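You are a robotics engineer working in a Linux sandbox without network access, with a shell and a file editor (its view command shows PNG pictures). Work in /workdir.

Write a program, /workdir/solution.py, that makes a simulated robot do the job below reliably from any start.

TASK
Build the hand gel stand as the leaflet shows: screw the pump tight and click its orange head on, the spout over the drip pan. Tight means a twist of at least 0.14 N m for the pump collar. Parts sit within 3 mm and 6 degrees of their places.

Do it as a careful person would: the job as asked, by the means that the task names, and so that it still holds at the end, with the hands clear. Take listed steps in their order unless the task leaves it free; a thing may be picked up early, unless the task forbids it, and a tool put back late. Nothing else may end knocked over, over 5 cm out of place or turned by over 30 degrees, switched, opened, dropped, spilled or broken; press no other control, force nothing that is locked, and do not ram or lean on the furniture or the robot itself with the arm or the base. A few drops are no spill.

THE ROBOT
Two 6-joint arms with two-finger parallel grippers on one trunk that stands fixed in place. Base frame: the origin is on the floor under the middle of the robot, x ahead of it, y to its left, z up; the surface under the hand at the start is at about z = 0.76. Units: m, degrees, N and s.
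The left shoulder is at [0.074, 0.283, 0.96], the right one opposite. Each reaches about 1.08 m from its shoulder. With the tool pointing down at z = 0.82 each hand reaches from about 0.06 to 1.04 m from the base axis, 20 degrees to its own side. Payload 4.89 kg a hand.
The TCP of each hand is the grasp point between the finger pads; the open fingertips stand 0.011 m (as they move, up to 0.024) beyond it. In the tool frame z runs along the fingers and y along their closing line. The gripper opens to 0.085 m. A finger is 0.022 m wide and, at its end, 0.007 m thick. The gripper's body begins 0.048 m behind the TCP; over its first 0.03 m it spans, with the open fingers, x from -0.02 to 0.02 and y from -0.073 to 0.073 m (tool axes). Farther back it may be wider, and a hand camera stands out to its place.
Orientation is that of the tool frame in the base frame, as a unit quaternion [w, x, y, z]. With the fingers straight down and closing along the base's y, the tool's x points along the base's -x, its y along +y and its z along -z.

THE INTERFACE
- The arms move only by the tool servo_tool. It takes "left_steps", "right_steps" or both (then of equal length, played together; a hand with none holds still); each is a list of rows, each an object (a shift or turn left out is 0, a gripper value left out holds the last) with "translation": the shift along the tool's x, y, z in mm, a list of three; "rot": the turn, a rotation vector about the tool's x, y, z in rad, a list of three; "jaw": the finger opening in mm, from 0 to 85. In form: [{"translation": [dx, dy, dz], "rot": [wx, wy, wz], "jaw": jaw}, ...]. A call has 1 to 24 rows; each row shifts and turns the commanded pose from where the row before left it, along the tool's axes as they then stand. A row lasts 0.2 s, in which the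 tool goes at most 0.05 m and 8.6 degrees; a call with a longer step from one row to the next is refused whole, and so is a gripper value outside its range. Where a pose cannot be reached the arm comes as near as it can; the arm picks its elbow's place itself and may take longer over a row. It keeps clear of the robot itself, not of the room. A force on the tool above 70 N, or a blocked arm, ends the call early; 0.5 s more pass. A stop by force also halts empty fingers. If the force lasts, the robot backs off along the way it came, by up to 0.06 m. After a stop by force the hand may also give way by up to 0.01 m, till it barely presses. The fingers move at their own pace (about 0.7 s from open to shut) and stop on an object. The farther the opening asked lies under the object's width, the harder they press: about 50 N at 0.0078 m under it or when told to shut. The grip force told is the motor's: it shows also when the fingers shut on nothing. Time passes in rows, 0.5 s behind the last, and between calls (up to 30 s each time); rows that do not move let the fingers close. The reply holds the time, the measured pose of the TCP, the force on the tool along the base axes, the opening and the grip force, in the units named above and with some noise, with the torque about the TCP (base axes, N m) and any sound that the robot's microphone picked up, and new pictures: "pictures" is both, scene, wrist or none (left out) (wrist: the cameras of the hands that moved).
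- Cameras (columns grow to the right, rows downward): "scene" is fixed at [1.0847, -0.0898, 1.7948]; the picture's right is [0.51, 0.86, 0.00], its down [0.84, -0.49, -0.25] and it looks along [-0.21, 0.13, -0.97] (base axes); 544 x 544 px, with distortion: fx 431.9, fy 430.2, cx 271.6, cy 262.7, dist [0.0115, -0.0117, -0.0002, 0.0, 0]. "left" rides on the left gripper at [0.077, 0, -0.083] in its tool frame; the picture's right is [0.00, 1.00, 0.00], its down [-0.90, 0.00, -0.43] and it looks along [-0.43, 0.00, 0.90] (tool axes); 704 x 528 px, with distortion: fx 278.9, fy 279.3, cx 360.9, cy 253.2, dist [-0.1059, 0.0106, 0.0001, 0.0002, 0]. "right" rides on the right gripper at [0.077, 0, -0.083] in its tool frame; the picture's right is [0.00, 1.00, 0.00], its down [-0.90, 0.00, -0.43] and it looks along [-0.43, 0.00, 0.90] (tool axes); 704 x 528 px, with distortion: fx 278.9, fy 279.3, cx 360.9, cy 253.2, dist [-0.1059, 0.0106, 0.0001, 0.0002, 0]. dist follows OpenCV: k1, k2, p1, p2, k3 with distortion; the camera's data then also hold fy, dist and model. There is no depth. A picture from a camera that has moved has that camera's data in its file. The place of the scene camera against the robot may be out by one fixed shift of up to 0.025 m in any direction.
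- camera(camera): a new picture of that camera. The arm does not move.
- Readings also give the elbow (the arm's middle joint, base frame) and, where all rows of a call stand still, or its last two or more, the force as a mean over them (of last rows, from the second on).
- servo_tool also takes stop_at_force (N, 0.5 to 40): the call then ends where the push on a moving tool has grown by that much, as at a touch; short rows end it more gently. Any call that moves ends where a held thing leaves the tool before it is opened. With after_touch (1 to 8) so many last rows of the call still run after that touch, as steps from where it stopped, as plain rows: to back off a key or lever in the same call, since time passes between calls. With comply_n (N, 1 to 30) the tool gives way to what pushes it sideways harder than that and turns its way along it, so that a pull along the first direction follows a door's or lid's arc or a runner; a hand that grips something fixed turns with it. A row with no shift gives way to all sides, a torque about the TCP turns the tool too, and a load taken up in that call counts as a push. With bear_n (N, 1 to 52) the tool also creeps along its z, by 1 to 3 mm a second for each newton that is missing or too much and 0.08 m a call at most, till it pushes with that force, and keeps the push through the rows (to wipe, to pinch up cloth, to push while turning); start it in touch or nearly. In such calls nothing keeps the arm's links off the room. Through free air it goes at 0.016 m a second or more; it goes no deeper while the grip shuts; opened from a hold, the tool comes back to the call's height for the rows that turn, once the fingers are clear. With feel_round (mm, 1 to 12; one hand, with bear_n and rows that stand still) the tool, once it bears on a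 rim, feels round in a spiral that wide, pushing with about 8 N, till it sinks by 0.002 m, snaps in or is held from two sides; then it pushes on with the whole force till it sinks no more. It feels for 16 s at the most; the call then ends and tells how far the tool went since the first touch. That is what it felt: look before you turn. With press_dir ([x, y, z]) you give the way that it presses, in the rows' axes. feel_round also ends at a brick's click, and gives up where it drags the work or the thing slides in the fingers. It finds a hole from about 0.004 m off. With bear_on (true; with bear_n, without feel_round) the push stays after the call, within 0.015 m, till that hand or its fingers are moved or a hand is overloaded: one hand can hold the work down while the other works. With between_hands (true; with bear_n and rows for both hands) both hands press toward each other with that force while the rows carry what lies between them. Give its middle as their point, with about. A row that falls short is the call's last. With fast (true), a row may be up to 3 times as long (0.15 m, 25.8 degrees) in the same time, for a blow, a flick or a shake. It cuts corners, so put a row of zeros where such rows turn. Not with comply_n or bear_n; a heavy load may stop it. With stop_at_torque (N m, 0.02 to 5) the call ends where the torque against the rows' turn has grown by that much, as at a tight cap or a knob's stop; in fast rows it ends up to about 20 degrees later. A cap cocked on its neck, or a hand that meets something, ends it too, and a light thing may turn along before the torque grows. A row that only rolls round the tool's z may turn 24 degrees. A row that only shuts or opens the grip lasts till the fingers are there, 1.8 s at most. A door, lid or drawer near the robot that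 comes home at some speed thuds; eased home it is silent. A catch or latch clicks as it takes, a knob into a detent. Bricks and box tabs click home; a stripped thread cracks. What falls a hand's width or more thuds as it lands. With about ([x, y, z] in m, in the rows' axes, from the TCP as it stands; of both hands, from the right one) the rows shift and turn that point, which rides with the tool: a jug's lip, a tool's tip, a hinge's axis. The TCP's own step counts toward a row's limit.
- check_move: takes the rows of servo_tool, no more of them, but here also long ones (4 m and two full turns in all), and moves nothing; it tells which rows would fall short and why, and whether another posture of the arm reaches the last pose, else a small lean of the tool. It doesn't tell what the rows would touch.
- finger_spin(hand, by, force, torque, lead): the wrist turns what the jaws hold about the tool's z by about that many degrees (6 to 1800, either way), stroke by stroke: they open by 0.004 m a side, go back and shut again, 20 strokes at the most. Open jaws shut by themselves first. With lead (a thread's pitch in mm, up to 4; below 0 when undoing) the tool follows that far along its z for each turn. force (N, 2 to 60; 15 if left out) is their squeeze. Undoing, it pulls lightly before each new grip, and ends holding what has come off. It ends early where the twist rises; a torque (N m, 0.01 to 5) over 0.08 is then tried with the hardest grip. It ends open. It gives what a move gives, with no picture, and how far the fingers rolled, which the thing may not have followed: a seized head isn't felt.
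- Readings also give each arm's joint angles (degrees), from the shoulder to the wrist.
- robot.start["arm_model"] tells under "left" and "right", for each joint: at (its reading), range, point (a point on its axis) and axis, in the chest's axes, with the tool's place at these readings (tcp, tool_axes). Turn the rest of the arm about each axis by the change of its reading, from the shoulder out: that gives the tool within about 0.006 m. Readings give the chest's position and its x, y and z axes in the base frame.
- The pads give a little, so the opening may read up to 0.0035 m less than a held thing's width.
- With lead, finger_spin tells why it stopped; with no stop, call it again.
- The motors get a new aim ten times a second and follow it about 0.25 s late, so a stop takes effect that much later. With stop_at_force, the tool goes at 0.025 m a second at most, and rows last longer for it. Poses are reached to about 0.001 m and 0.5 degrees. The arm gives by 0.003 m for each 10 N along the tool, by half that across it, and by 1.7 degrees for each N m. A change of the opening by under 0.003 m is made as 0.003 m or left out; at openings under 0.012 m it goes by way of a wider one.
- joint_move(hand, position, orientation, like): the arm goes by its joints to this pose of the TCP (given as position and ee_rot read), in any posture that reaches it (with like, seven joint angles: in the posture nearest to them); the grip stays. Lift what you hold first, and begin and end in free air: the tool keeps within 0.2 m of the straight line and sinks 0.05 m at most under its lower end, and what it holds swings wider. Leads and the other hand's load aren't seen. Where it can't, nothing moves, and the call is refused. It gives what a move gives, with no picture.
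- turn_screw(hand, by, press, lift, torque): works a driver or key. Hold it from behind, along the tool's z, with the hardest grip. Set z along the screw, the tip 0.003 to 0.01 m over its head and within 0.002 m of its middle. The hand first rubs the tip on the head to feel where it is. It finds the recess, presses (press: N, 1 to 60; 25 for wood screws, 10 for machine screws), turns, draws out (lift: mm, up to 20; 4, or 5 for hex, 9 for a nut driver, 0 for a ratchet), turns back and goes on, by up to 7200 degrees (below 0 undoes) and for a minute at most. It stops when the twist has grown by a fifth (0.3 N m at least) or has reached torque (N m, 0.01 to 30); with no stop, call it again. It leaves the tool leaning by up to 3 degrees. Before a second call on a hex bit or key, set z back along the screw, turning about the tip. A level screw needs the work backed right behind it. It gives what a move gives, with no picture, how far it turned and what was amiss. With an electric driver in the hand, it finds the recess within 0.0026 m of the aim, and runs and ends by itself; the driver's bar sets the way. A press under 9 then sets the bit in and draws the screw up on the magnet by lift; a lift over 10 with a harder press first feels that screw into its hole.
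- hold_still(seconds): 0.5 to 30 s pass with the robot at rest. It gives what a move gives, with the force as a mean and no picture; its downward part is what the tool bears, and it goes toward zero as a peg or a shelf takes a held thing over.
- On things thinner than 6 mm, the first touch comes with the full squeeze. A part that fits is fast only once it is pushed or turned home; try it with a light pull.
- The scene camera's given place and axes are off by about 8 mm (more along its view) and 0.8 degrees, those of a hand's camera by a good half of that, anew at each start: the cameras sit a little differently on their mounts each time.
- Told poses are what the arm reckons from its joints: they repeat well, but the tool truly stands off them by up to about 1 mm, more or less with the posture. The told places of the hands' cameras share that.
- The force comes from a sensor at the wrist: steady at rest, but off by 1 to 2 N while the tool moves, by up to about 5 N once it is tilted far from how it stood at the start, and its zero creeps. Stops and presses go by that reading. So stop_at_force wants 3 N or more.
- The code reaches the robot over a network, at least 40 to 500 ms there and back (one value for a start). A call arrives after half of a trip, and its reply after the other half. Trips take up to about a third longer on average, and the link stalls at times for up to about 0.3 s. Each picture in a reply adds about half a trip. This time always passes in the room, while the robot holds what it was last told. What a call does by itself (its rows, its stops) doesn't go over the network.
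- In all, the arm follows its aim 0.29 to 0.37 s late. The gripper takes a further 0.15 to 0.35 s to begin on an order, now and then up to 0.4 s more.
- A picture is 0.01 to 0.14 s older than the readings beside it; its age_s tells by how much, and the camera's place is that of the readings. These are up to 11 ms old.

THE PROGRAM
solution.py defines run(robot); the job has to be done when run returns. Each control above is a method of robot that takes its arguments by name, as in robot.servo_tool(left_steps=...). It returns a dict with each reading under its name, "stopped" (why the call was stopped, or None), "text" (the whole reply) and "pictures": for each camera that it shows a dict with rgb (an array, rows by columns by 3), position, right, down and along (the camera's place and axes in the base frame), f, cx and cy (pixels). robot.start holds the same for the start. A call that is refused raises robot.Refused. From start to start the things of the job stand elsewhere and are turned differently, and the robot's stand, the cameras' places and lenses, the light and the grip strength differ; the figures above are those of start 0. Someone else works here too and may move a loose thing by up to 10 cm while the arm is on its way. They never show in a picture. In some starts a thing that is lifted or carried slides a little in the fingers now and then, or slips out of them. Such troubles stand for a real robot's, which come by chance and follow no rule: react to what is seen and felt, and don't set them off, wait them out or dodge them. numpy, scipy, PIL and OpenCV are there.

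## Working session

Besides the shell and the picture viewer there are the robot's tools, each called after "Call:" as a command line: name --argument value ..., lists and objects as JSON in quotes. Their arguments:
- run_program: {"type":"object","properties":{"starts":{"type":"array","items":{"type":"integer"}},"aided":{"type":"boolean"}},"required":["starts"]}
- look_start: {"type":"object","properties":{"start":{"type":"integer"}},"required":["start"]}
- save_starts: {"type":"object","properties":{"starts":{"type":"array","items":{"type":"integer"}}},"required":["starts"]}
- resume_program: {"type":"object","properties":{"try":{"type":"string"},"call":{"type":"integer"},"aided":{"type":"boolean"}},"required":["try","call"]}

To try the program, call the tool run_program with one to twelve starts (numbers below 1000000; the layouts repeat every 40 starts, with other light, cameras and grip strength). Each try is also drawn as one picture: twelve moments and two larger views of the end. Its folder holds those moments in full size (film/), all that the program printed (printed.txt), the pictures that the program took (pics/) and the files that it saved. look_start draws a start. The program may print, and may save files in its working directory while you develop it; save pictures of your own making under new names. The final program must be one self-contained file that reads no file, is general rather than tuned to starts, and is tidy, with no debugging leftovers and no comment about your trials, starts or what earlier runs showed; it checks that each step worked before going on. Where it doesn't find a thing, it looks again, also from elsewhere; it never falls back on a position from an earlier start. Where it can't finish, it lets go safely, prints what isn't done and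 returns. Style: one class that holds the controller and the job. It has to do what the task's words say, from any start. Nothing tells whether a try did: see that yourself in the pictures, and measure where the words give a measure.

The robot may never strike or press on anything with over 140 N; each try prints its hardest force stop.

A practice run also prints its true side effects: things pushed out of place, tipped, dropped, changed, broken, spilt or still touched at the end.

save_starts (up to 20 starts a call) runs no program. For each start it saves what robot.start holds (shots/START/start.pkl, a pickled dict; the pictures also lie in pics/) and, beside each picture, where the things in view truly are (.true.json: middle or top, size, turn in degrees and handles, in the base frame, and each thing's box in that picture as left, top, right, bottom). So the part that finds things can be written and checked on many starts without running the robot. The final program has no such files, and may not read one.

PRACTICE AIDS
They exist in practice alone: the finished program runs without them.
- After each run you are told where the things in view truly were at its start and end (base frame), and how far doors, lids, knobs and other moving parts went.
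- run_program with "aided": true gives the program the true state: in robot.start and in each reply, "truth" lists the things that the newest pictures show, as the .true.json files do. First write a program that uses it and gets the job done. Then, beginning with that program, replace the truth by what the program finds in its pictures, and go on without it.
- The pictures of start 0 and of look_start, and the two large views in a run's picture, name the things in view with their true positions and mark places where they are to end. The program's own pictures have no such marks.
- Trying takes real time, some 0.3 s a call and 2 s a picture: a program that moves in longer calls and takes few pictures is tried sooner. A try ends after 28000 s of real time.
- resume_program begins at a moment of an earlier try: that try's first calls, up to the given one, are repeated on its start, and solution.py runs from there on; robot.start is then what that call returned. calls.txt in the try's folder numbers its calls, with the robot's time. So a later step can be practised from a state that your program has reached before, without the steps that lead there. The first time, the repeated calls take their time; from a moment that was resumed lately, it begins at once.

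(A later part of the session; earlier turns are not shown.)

```bash
cd /workdir && ls -la . src dev tmp runs
```

```text
.:
total 100
drwxr-xr-x  9 agent agent  4096 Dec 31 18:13 .
drwxr-xr-x 22 root  root   4096 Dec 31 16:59 ..
drwxr-xr-x  3 agent agent  4096 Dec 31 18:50 dev
-rwxr-xr-x  1 agent agent    46 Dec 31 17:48 mk.sh
drwxr-xr-x  2 agent agent  4096 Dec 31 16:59 pics
drwxr-xr-x 19 agent agent  4096 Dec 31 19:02 runs
drwxr-xr-x 42 agent agent  4096 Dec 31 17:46 shots
-rw-r--r--  1 agent agent 56809 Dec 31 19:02 solution.py
drwxr-xr-x  2 agent agent  4096 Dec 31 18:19 src
drwxr-xr-x  3 agent agent  4096 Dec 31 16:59 start0
drwxr-xr-x  2 agent agent  4096 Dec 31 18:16 tmp

dev:
total 92
drwxr-xr-x 3 agent agent 4096 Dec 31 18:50 .
drwxr-xr-x 9 agent agent 4096 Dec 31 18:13 ..
drwxr-xr-x 2 agent agent 4096 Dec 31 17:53 __pycache__
-rwxr-xr-x 1 agent agent  133 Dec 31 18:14 build.sh
-rw-r--r-- 1 agent agent 2375 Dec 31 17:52 col.py
-rw-r--r-- 1 agent agent 8007 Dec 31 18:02 dims.py
-rw-r--r-- 1 agent agent 1731 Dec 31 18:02 dims2.py
-rw-r--r-- 1 agent agent 2378 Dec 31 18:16 draw.py
-rw-r--r-- 1 agent agent 1101 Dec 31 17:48 e1.py
-rw-r--r-- 1 agent agent 1444 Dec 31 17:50 e2.py
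-rw-r--r-- 1 agent agent 3057 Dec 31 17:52 e3.py
-rw-r--r-- 1 agent agent 1028 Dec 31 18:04 e4.py
-rw-r--r-- 1 agent agent 3376 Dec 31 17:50 exlib.py
-rw-r--r-- 1 agent agent  886 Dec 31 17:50 kin.py
-rw-r--r-- 1 agent agent 7018 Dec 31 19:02 lab.py
-rw-r--r-- 1 agent agent  362 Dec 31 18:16 lib.py
-rw-r--r-- 1 agent agent   44 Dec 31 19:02 resume.txt
-rw-r--r-- 1 agent agent 4551 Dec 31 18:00 v0.py
-rw-r--r-- 1 agent agent  737 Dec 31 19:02 x1.py
-rw-r--r-- 1 agent agent  972 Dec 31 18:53 x2.py

runs:
total 76
drwxr-xr-x 19 agent agent 4096 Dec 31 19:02 .
drwxr-xr-x  9 agent agent 4096 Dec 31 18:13 ..
drwxr-xr-x  3 agent agent 4096 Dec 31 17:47 003_start3
drwxr-xr-x  4 agent agent 4096 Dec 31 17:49 004_start3
drwxr-xr-x  4 agent agent 4096 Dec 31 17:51 005_start36
drwxr-xr-x  4 agent agent 4096 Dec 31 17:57 006_start16
drwxr-xr-x  4 agent agent 4096 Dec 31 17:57 006_start7
drwxr-xr-x  4 agent agent 4096 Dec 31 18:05 007_start16
drwxr-xr-x  4 agent agent 4096 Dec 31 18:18 008_start16
drwxr-xr-x  4 agent agent 4096 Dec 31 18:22 009_start16
drwxr-xr-x  4 agent agent 4096 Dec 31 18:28 010_start16
drwxr-xr-x  4 agent agent 4096 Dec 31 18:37 011_start16
drwxr-xr-x  4 agent agent 4096 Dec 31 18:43 012_start16
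drwxr-xr-x  4 agent agent 4096 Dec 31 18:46 013_start16
drwxr-xr-x  4 agent agent 4096 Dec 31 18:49 014_start16
drwxr-xr-x  4 agent agent 4096 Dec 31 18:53 015_start16
drwxr-xr-x  4 agent agent 4096 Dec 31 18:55 016_start16
drwxr-xr-x  4 agent agent 4096 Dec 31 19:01 017_start16
drwxr-xr-x  4 agent agent 4096 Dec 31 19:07 018_start16

src:
total 68
drwxr-xr-x 2 agent agent  4096 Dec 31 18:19 .
drwxr-xr-x 9 agent agent  4096 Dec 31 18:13 ..
-rw-r--r-- 1 agent agent 13737 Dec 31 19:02 a_model.py
-rw-r--r-- 1 agent agent  7256 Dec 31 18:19 b_arm.py
-rw-r--r-- 1 agent agent  9072 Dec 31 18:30 c_fit.py
-rw-r--r-- 1 agent agent  8570 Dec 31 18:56 m_move.py
-rw-r--r-- 1 agent agent  3681 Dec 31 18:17 n_look.py
-rw-r--r-- 1 agent agent  4360 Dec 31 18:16 p_plan.py

tmp:
total 9572
drwxr-xr-x 2 agent agent    4096 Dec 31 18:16 .
drwxr-xr-x 9 agent agent    4096 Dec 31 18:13 ..
-rw-r--r-- 1 agent agent   47728 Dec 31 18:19 all.py
-rw-r--r-- 1 agent agent    1088 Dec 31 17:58 crops.py
-rw-r--r-- 1 agent agent    4746 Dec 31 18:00 fit0.pkl
-rw-r--r-- 1 agent agent   11535 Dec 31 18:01 fit1.pkl
-rw-r--r-- 1 agent agent   14643 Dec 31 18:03 fit2.pkl
-rw-r--r-- 1 agent agent    1060 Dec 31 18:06 grip.py
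-rw-r--r-- 1 agent agent 2467819 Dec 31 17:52 leaf.png
-rw-r--r-- 1 agent agent     899 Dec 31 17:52 leaf.py
-rw-r--r-- 1 agent agent 2412096 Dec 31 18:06 m.png
-rw-r--r-- 1 agent agent 2590375 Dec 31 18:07 m1.png
-rw-r--r-- 1 agent agent 2186535 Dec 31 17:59 m2.png
-rw-r--r-- 1 agent agent    1062 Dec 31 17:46 mont.py
-rw-r--r-- 1 agent agent     918 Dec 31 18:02 ortho.py
-rw-r--r-- 1 agent agent    2924 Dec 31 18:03 par1.json
-rw-r--r-- 1 agent agent     663 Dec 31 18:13 t1.py
-rw-r--r-- 1 agent agent    1359 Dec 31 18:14 t2.py
-rw-r--r-- 1 agent agent     939 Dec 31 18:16 t3.py
-rw-r--r-- 1 agent agent     494 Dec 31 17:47 tab.py
-rw-r--r-- 1 agent agent     639 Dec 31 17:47 tab2.py
```

```bash
cd /workdir && cat src/a_model.py src/b_arm.py
```

```text
"""Builds the hand gel stand: finds the parts with the cameras, fits them in the leaflet's order, screws the pump
tight and clicks its head on.  Lengths are in mm, angles in degrees, poses are 4 x 4 matrices in the base frame."""
import itertools
from types import SimpleNamespace

import cv2
import numpy as np
from numpy.linalg import inv, norm
from scipy.ndimage import gaussian_filter1d, map_coordinates
from scipy.sparse.csgraph import dijkstra
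from scipy.spatial.transform import Rotation

# ---------------------------------------------------------------------------------------------------- geometry
X, Y, Z = np.eye(3)


def pose(position=(0, 0, 0), rotation=np.eye(3)):
    position, rotation = np.asarray(position, float), np.asarray(rotation, float)
    T = np.zeros(np.broadcast_shapes(position.shape[:-1], rotation.shape[:-2]) + (4, 4))
    T[..., :3, :3], T[..., :3, 3], T[..., 3, 3] = rotation, position, 1
    return T


def twist(step):
    """The pose for a shift (first three numbers) and a rotation vector (last three)."""
    step = np.asarray(step, float)
    rotation = Rotation.from_rotvec(step[..., 3:].reshape(-1, 3), degrees=True).as_matrix()
    return pose(step[..., :3], rotation.reshape(step.shape[:-1] + (3, 3)))


def untwist(T):
    return np.r_[T[:3, 3], Rotation.from_matrix(T[:3, :3]).as_rotvec(degrees=True)]


def turn(axis, angle):
    return twist(np.multiply.outer(angle, np.r_[0, 0, 0, axis]))


def apply(T, points):
    points = np.asarray(points, float)
    if points.ndim == 1:
        return T[..., :3, :3] @ points + T[..., :3, 3]
    return points @ T[..., :3, :3].swapaxes(-1, -2) + T[..., None, :3, 3]


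def unit(vector):
    vector = np.asarray(vector, float)
    return vector / np.maximum(norm(vector, axis=-1, keepdims=True), 1e-9)


def angle_between(a, b):
    return np.degrees(np.arccos(np.clip((unit(a) * unit(b)).sum(-1), -1, 1)))


def upright(up):
    """The smallest turn that brings this direction to point up."""
    axis = np.cross(up, Z)
    return turn(unit(axis) if norm(axis) > 1e-6 else X, angle_between(up, Z))


def apart(A, B):
    """Distance and angle between two poses."""
    step = untwist(inv(A) @ B)
    return norm(step[:3]), norm(step[3:])


def between(A, B, shares):
    step = untwist(inv(A) @ B)
    return A @ twist(np.multiply.outer(shares, step))


def lattice(*axes):
    return np.array(list(itertools.product(*map(np.atleast_1d, axes))), float).reshape(-1, len(axes))


# ------------------------------------------------------------------------------------------------------ shapes
NAVY, ORANGE, WHITE, CYAN, GREEN, PLAIN, HOLE = range(7)
TABLE = 760.0
BOARD = 10.5


def block(x, y, z, colour, kind='box'):
    """One piece of a shape.  A span is (from, to), or a half width."""
    spans = [(-s, s) if np.isscalar(s) else sorted(s) for s in (x, y, z)]
    return SimpleNamespace(spans=spans, colour=colour, kind=kind)


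def disc(radius, z, colour, x=0, y=0):
    return block((x - radius, x + radius), (y - radius, y + radius), z, colour, 'round')


def inside(shape, points):
    q = (points[:, None] - shape.centre) / shape.half
    within = (abs(q) < 1).all(2) & (~shape.round | (q[..., 0] ** 2 + q[..., 1] ** 2 < 1))
    return within[:, shape.solid].any(1) & ~within[:, shape.colour == HOLE].any(1)


def distance(shape, points):
    """Distance of points from the shape with its holes filled."""
    nearest = np.full(len(points), np.inf)
    for k in np.flatnonzero(shape.solid):
        x, y, z = abs(points - shape.centre[k]).T
        a, b, c = shape.half[k]
        x, y = (np.hypot(x, y) - a, np.full_like(y, -1e3)) if shape.round[k] else (x - a, y - b)
        z = z - c
        outer = np.sqrt(np.maximum(x, 0) ** 2 + np.maximum(y, 0) ** 2 + np.maximum(z, 0) ** 2)
        nearest = np.minimum(nearest, outer + np.minimum(np.maximum(np.maximum(x, y), z), 0))
    return nearest


def hidden(shape, eye, points):
    """Which points the shape hides from the eye (all in the shape's frame)."""
    length = norm(points - eye, axis=1)
    half = shape.half + np.where(shape.colour == HOLE, 0.1, -0.1)[:, None]
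    start = (eye - shape.centre) / half
    way = ((points - eye) / length[:, None] + 1e-12)[:, None] / half
    low, high = (-1 - start) / way, (1 - start) / way
    enter, leave = np.minimum(low, high).max(2), np.maximum(low, high).min(2)
    a = way[..., 0] ** 2 + way[..., 1] ** 2
    b = way[..., 0] * start[:, 0] + way[..., 1] * start[:, 1]
    root = np.sqrt(np.maximum(b * b - a * (start[:, 0] ** 2 + start[:, 1] ** 2 - 1), 0))
    enter = np.maximum(np.where(shape.round, np.maximum(enter, (-b - root) / a), enter), 0)
    leave = np.minimum(np.where(shape.round, np.minimum(leave, (root - b) / a), leave), length[:, None] - 0.6)
    hit = leave[:, shape.solid] > enter[:, shape.solid] + 1e-3
    for k in np.flatnonzero(shape.colour == HOLE):
        hit &= (enter[:, [k]] > enter[:, shape.solid]) | (leave[:, [k]] < leave[:, shape.solid])
    return hit.any(1)


def make_shape(pieces, spacing=2.0):
    """A solid made of boxes and upright cylinders, with points along its edges and on its surface."""
    spans = np.array([p.spans for p in pieces], float)
    shape = SimpleNamespace(centre=spans.mean(2), half=np.ptp(spans, axis=2) / 2,
                            colour=np.array([p.colour for p in pieces]),
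                            round=np.array([p.kind == 'round' for p in pieces]),
                            paint=np.array([p.kind == 'paint' for p in pieces]))
    shape.solid = (shape.colour != HOLE) & ~shape.paint
    shape.low, shape.high = spans[shape.solid, :, 0].min(0), spans[shape.solid, :, 1].max(0)
    shape.middle, shape.radius = (shape.low + shape.high) / 2, norm(shape.high - shape.low) / 2
    edges, skin = [], []
    for k, (centre, half) in enumerate(zip(shape.centre, shape.half)):
        fine = [np.linspace(-1, 1, int(2 * h / spacing) + 2)[1:-1] for h in half]
        coarse = [np.linspace(-1, 1, 2 * int(h / spacing + 1) + 1)[1::2] for h in half]
        if shape.round[k]:
            a = np.linspace(0, 2 * np.pi, max(8, int(2 * np.pi * half[0] / spacing)), endpoint=False)
            rim = np.c_[np.cos(a), np.sin(a), 0 * a]
            lines = [(rim + side * Z, np.cross(Z, rim), rim) for side in (-1, 1)]
            faces = [(rim[::2] + z * Z, rim[::2]) for z in coarse[2]]
            lid = lattice(coarse[0], coarse[1], 0)
            faces += [(lid[norm(lid, axis=1) < 1] + side * Z, side * Z) for side in (-1, 1)]
        else:
            lines = [(np.roll(lattice(fine[i], (-1, 1), (-1, 1)), i, 1), np.roll(X, i), np.roll(Y, i))
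                     for i in range(3)]
            faces = [(np.roll(lattice(side, coarse[i - 2], coarse[i - 1]), i, 1), side * np.roll(X, i))
                     for i in range(3) for side in (-1, 1)]
        for spot, along, across in lines:
            spot = centre + spot * half
            filled = sum(inside(shape, spot + 0.1 * (i * across + j * np.cross(along, across))).astype(int)
                         for i in (-1, 1) for j in (-1, 1))
            keep = (filled % 2 == 1) | (shape.paint[k] & (filled == 2))
            edges.append(np.c_[spot, along + 0 * spot][keep])
        for spot, normal in faces if shape.solid[k] else ():
            spot = centre + spot * half
            keep = inside(shape, spot - 0.1 * normal) & ~inside(shape, spot + 0.1 * normal)
            skin.append(np.c_[spot, normal + 0 * spot, np.full(len(spot), shape.colour[k])][keep])
    shape.edge, shape.edge_way = np.hsplit(np.concatenate(edges), 2)
    skin = np.concatenate(skin)
    shape.skin, shape.normal, shape.skin_colour = skin[:, :3], skin[:, 3:6], skin[:, 6].astype(int)
    for k in np.flatnonzero(shape.paint):
        shape.skin_colour[(abs(shape.skin - shape.centre[k]) < shape.half[k] + 0.01).all(1)] = shape.colour[k]
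    shape.balls = np.c_[shape.skin[::6], np.full(len(shape.skin[::6]), 3.0)]
    return shape


# The parts stand as they do when built in: z is up and x points from the post to the drip pan.
SHAPES = {
    'foot': make_shape([block((-26, 160), 67.9, (2, 24), PLAIN), block(10.5, 10.5, (5, 24), HOLE),
                        block((88.7, 147.3), 53.2, (17, 24), HOLE)], 3),
    'pan': make_shape([block(27.9, 51.9, (0, 3.4), WHITE)]
                      + [block((25.2 * s, 27.9 * s), 51.9, (3.4, 20.3), WHITE) for s in (-1, 1)]
                      + [block(25.2, (49.2 * s, 51.9 * s), (3.4, 20.3), WHITE) for s in (-1, 1)]),
    'grid': make_shape([block(24, 47.9, (10, 13), NAVY), block(2, 15.5, (13, 28.6), NAVY)]
                       + [block(22, (43.6 * s, 46.1 * s), (0, 10), NAVY) for s in (-1, 1)]
                       + [block((6 * s, 19 * s), (y - 2, y + 2), (10, 13), HOLE)
                          for s in (-1, 1) for y in range(-40, 41, 8)]),
    'post': make_shape([block(9.8, 9.8, (0, 190), PLAIN)]),
    'cradle': make_shape([block((-14.8, 29), 14.8, (0, 29.5), NAVY), block((28.2, 83.8), 27.9, (0, 29.5), NAVY),
                          block(10.5, 10.5, (0, 29.5), HOLE), block((31, 81), 25, (0, 29.5), HOLE)]),
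    'sleeve': make_shape([block(13.7, 13.7, (0, 55.9), ORANGE), block(10.5, 10.5, (0, 55.9), HOLE)]),
    'bottle': make_shape([block(24, 19.3, (3, 83.2), WHITE), block(19.3, 24, (3, 83.2), WHITE)]
                         + [disc(4.7, (3, 83.2), WHITE, x, y) for x in (-19.3, 19.3) for y in (-19.3, 19.3)]
                         + [disc(13, (0, 100.6), WHITE), disc(13.5, (100.6, 110.1), WHITE),
                            disc(9.8, (20, 110.1), HOLE), block(19.2, 24, (32.3, 77.2), CYAN, 'paint'),
                            block(24, 19.2, (32.3, 77.2), CYAN, 'paint')]),
    'ring': make_shape([block(14.8, 14.8, (0, 19.6), NAVY), block((14.8, 40), 12, (0, 5.7), NAVY),
                        disc(24, (0, 5.7), NAVY, 56), block(10.5, 10.5, (0, 19.6), HOLE),
                        disc(14.3, (0, 5.7), HOLE, 56)]),
    'pump': make_shape([disc(16.9, (0, 18.9), WHITE), disc(7.8, (18.9, 23.3), WHITE), disc(5, (23.3, 40.5), WHITE),
                        disc(2.5, (-79.4, 0), WHITE)]),
    'head': make_shape([disc(13, (0, 11.7), ORANGE), disc(14.2, (11.7, 18.4), ORANGE),
                        block((10, 49.5), 4.6, (12.4, 17.5), ORANGE), block((43.5, 49.5), 3.5, (7.2, 12.4), ORANGE)]),
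    'sign': make_shape([block(14.8, 14.8, (0, 25.6), NAVY), block(2.5, 54.7, (25.6, 88.9), NAVY),
                        block(2.5, 54.7, (25.6, 41.2), WHITE, 'paint')]),
    # The board carries the post's holder and two wooden blocks.
    'board': make_shape([block(154.5, 339.5, (0, BOARD), GREEN), block((-117, -73), (-172, -128), (BOARD, 40.3), PLAIN),
                         block((-115, -75), (130, 170), (BOARD, 96.5), PLAIN),
                         block((-104, -86), (256, 274), (BOARD, 24), PLAIN)], 5),
    'leaflet': make_shape([block(1, 210, (0, 297), WHITE)], 6),
    # Room to keep out of: beyond the board's ends (a scale, packs of wipes) and around the leaning leaflet.
    'beside': make_shape([block((-118, 58), (367, 593), (0, 21), PLAIN),
                          block((-110, 400), (-800, -420), (0, 60), PLAIN),
                          block((-110, 400), (-800, -465), (0, 155), PLAIN)], 50),
    'leaflet room': make_shape([block((-150, 6), 218, (-5, 305), PLAIN)], 50),
    'hand room': make_shape([block((-80, 110), 90, (-330, 30), PLAIN)], 50),
}


def symmetries(count, over=None):
    """Turns that leave a part as it was: so many about its z and, with a height, also end over end."""
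    turns = list(turn(Z, np.arange(count) * 360 / count))
    return np.array(turns + ([T @ pose(over * Z) @ turn(X, 180) for T in turns] if over else []))


def part(seat, rise, same, rests, grips):
    """seat: its place in the foot's frame; rise: how far above that its way in begins; same: its symmetries;
    rests: which of its directions can point up as it lies about; grips: (closing axis, width, points to pinch)."""
    return SimpleNamespace(seat=pose(seat), rise=rise, same=same, rests=unit(rests), grips=grips)


PARTS = {
    'pan': part((118, 0, 17.7), 7, symmetries(2), [Z, -Z, X, Y],
                [(X, 55.8, lattice(0, (-30, 0, 30), (12, 15.5, 19))), (Z, 20.3, lattice(0, (-45, 45), 10.2))]),
    'grid': part((118, 0, 21.5), 17, symmetries(2), [Z, (0.55, 0, -0.84), X],
                 [(X, 4, lattice(0, (-6, 0, 6), (22.5, 25))), (X, 48, lattice(0, (-30, 0, 30), (11.5, 14)))]),
    'post': part((0, 0, 5), 19, symmetries(4, 190), [Z, X], [(X, 19.8, lattice(0, 0, (95, 130, 155, 172)))]),
    'cradle': part((0, 0, 24.4), 171, symmetries(1, 29.5), [Z, Y],
                   [(Y, 29.6, lattice((-6, 4, 14), 0, (15, 22))), (Y, 55.8, lattice((42, 56, 70), 0, (13, 20)))]),
    'sleeve': part((0, 0, 54.2), 141, symmetries(4, 55.9), [Z, X],
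                   [(X, 27.4, lattice(0, (-8, 0, 8), (20, 32, 44)))]),
    'bottle': part((56, 0, 24), 30, symmetries(4), [Z, X],
                   [(X, 48, lattice(0, (-10, 0, 10), (45, 58, 72))), (X, 27, lattice(0, 0, (97, 102)))]),
    'ring': part((0, 0, 110.8), 85, symmetries(1), [Z, (0.21, 0, -0.98), (-0.13, 0.99, 0)],
                 [(Y, 29.6, lattice((-7, 0, 7), 0, (11, 14, 17))), (Y, 48, lattice(56, 0, (4, 8, 10)))]),
    'pump': part((56, 0, 125), 90, symmetries(24), [X],
                 [(X, 33.8, lattice(0, (-4, 0, 4), (7, 10.5, 14)))]),
    'head': part((56, 0, 148), 12, symmetries(1), [Z, -Z, (0.2, 0.97, 0.1)],
                 [(Y, 28.4, lattice((-3, 0, 3), 0, (10, 13)))]),
    'sign': part((0, 0, 172), 22, symmetries(2), [Z, (0.98, 0, 0.19), (0, 0.84, 0.54)],
                 [(X, 5, lattice(0, (-35, 0, 35), (60, 76))), (Y, 29.6, lattice((-8, 0, 8), 0, (12, 18))),
                  (X, 29.6, lattice(0, (-6, 0, 6), (12, 18)))]),
}


# ------------------------------------------------------------------------------------------------------- robot
SIDES = {'left': -1, 'right': 1}
JOINT_LOW = np.array([-165, -90, 14, -62, 18, -170])
JOINT_HIGH = np.array([165, 108, 158, 200, 162, 170])
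CAMERA = pose((77, 0, -82.7), np.c_[Y, -X, Z]) @ turn(X, -25.5)
DOWN = turn(Y, 180)


def joints(side, tool):
    """Joint angles for tool poses (elbow up); NaN where the arm does not reach."""
    s, z = SIDES[side], tool[..., :3, 2]
    wrist = tool[..., :3, 3] - 242 * z - (60, -420 * s, 960)
    with np.errstate(invalid='ignore'):
        swing = np.arctan2(wrist[..., 1], wrist[..., 0]) - np.arcsin(134 * s / norm(wrist[..., :2], axis=-1))
        out = np.stack([np.cos(swing), np.sin(swing), 0 * swing], -1)
        across = np.cross(Z, out)
        link = unit(np.cross(z, across))
        reach, height = ((wrist - 100 * link) * out).sum(-1), (wrist - 100 * link)[..., 2]
        elbow = np.arccos((reach ** 2 + height ** 2 - 425 ** 2 - 392 ** 2) / (2 * 425 * 392))
        lift = np.arctan2(reach, height) - np.arctan2(392 * np.sin(elbow), 425 + 392 * np.cos(elbow))
        pitch = lift + elbow + np.arctan2(link[..., 2], (link * out).sum(-1))
        x = tool[..., :3, 0]
        roll = s * np.arctan2((x * np.cross(link, z)).sum(-1), -(x * link).sum(-1))
        q = np.degrees(np.stack([s * swing, lift, elbow, pitch, np.arccos(s * (z * across).sum(-1)), roll], -1))
        return np.where(((q > JOINT_LOW) & (q < JOINT_HIGH)).all(-1, keepdims=True), q, np.nan)


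def forward(side, q):
    """Tool poses for joint angles, and balls (x, y, z, radius) that cover the arm."""
    s = SIDES[side]
    swing, lift, elbow, pitch, yaw, roll = np.moveaxis(np.radians(q)[..., None], -2, 0)
    out = np.cos(swing) * X + np.sin(s * swing) * Y
    across = np.cross(Z, out)
    shoulder = np.array([60, -420 * s, 960])
    knee = shoulder + 425 * (out * np.sin(lift) + Z * np.cos(lift))
    end = knee + 392 * (out * np.sin(lift + elbow) + Z * np.cos(lift + elbow))
    link = out * np.cos(lift + elbow - pitch) - Z * np.sin(lift + elbow - pitch)
    first = end + 134 * s * across
    wrist = first + 100 * link
    z = s * np.cos(yaw) * across + np.sin(yaw) * np.cross(across, link)
    x = -np.cos(roll) * link + np.sin(s * roll) * np.cross(link, z)
    bars = [(shoulder + 138 * s * across, knee + 138 * s * across, 9, 66), (knee + 69 * s * across, knee, 2, 70),
            (knee, end, 11, 50), (end - 20 * s * across, first, 5, 50), (first - 20 * link, wrist + 20 * link, 5, 48)]
    balls = [np.concatenate([a + t * (b - a), radius + 0 * swing], -1)
             for a, b, count, radius in bars for t in np.linspace(0, 1, count)]
    return pose(wrist + 242 * z, np.stack([x, np.cross(z, x), z], -1)), np.stack(balls, -2)


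def fingertip(gap):
    """How far the fingertips stand beyond the TCP."""
    return np.sqrt(57.1 ** 2 - (gap / 2 - 5) ** 2) - 33.1


def hand_balls(gap):
    """Balls that cover the hand, in the tool frame; those of the fingers come first."""
    tip, half = fingertip(gap), gap / 2
    knuckle = np.interp(gap, (0, 25, 50, 85), (54, 58, 61, 64)), np.interp(gap, (0, 25, 50, 85), (-62, -67, -74, -85))
    bars = [((-10, 0, 10), (half + 1, tip - 1), (half + 6, tip - 1), 2, 1),
            ((-7.3, 0, 7.3), (half + 3.75, tip - 4), (half + 3.75, tip - 17), 3, 3.75),
            ((-5, 5), (half + 6.5, tip - 24), (half + 6.5, tip - 42), 3, 6.5),
            ((-11, 11), (half + 20, tip - 45), knuckle, 3, 10), ((-11, 11), (45, -90), (30, -95), 2, 12),
            ((-12, 0, 12), (13, -78), (half + 7, tip - 46), 4, 7), ((-10, 10), (10, -58), (30, -62), 2, 11),
            ((-47,), (7, -96), (7, -108), 2, 16), ((55, 80), (0, -104), (0, -104), 1, 25),
            ((88,), (5, -92), (5, -116), 2, 14), ((0,), (0, -112), (0, -262), 6, 44)]
    balls = [(x, side * y, z, radius) for xs, a, b, count, radius in bars for y, z in np.linspace(a, b, count)
             for x in xs for side in ((-1, 1) if y else (1,))]
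    return np.array(balls)


FINGER_BALLS = 42


def carry(T, balls):
    moved = apply(T, balls[:, :3])
    return np.concatenate([moved, np.broadcast_to(balls[:, 3:], moved.shape[:-1] + (1,))], -1)


def clearance(balls, obstacles, enough=30.0, floor=TABLE):
    """The distance of each ball from the table and from the obstacles, a list of (shape, pose)."""
    points, radius = np.ascontiguousarray(balls[..., :3]).reshape(-1, 3), balls[..., 3].ravel()
    gap = np.minimum(points[:, 2] - radius - floor, enough)
    square = np.einsum('ij,ij->i', points, points)
    for shape, T in obstacles:
        middle = apply(T, shape.middle)
        top = middle[2] + abs(T[2, :3]) @ (shape.high - shape.middle)
        near = np.flatnonzero((points[:, 2] - radius < top + enough)
                              & (square - 2 * points @ middle + middle @ middle < (shape.radius + enough + radius) ** 2))
        if len(near):
            gap[near] = np.minimum(gap[near], distance(shape, apply(inv(T), points[near])) - radius[near])
    return gap.reshape(balls.shape[:-1])


def room_for(side, tools, balls, obstacles, enough=30.0):
    """The clearance of the fingers and that of all the rest at tool poses; none where the arm does not reach."""
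    q = joints(side, tools)
    room = np.zeros((len(tools), 2))
    good = ~np.isnan(q[:, 0])
    if good.any():
        gaps = clearance(np.concatenate([carry(tools[good], balls), forward(side, q[good])[1]], 1), obstacles, enough)
        room[good] = np.c_[gaps[:, :FINGER_BALLS].min(1), gaps[:, FINGER_BALLS:].min(1)]
    return room


def opening_for(width):
    return min(width + 16, 85)


def make_grasps(name):
    """All ways to hold a part: tool poses in its frame, widths, and how hard a push from below tries each hold."""
    shape, tools, widths, strains = SHAPES[name], [], [], []
    for axis, width, spots in PARTS[name].grips:
        tip = fingertip(width)
        base = pose(rotation=np.c_[np.roll(axis, -1), axis, np.roll(axis, 1)])
        ways = np.concatenate([base @ turn(Y, np.arange(0, 360, 15.0)) @ turn(Z, flip) for flip in (0, 180)])
        held = (pose(spots)[:, None] @ ways @ pose((7 - tip) * Z)).reshape(-1, 4, 4)
        alone = [(shape, np.eye(4))]
        good = clearance(carry(held, hand_balls(width + 2)[:FINGER_BALLS]), alone, 5, -np.inf).min(1) > 0.4
        good &= clearance(carry(held, hand_balls(width)[FINGER_BALLS:]), alone, 5, -np.inf).min(1) > 3
        for back in (0, 12, 25, 40):
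            coming = carry(held @ pose(-back * Z), hand_balls(opening_for(width)))
            good &= clearance(coming, alone, 5, -np.inf).min(1) > 3
        pad = lattice(np.arange(-9, 10, 2), 0, tip - np.arange(2, 36, 2))
        for tool in held[good]:
            touch = np.all([inside(shape, apply(tool, pad + s * (width / 2 - 0.5) * Y)) for s in (-1, 1)], 0)
            if touch.sum() >= 8:
                contact = apply(tool, pad[touch])
                middle = contact.mean(0)
                tools.append(tool)
                widths.append(width)
                strains.append((10 + abs(np.cross(middle, Z) @ axis)) / norm(contact - middle, axis=1).mean())
    return SimpleNamespace(tool=np.array(tools), width=np.array(widths), strain=np.array(strains))
```

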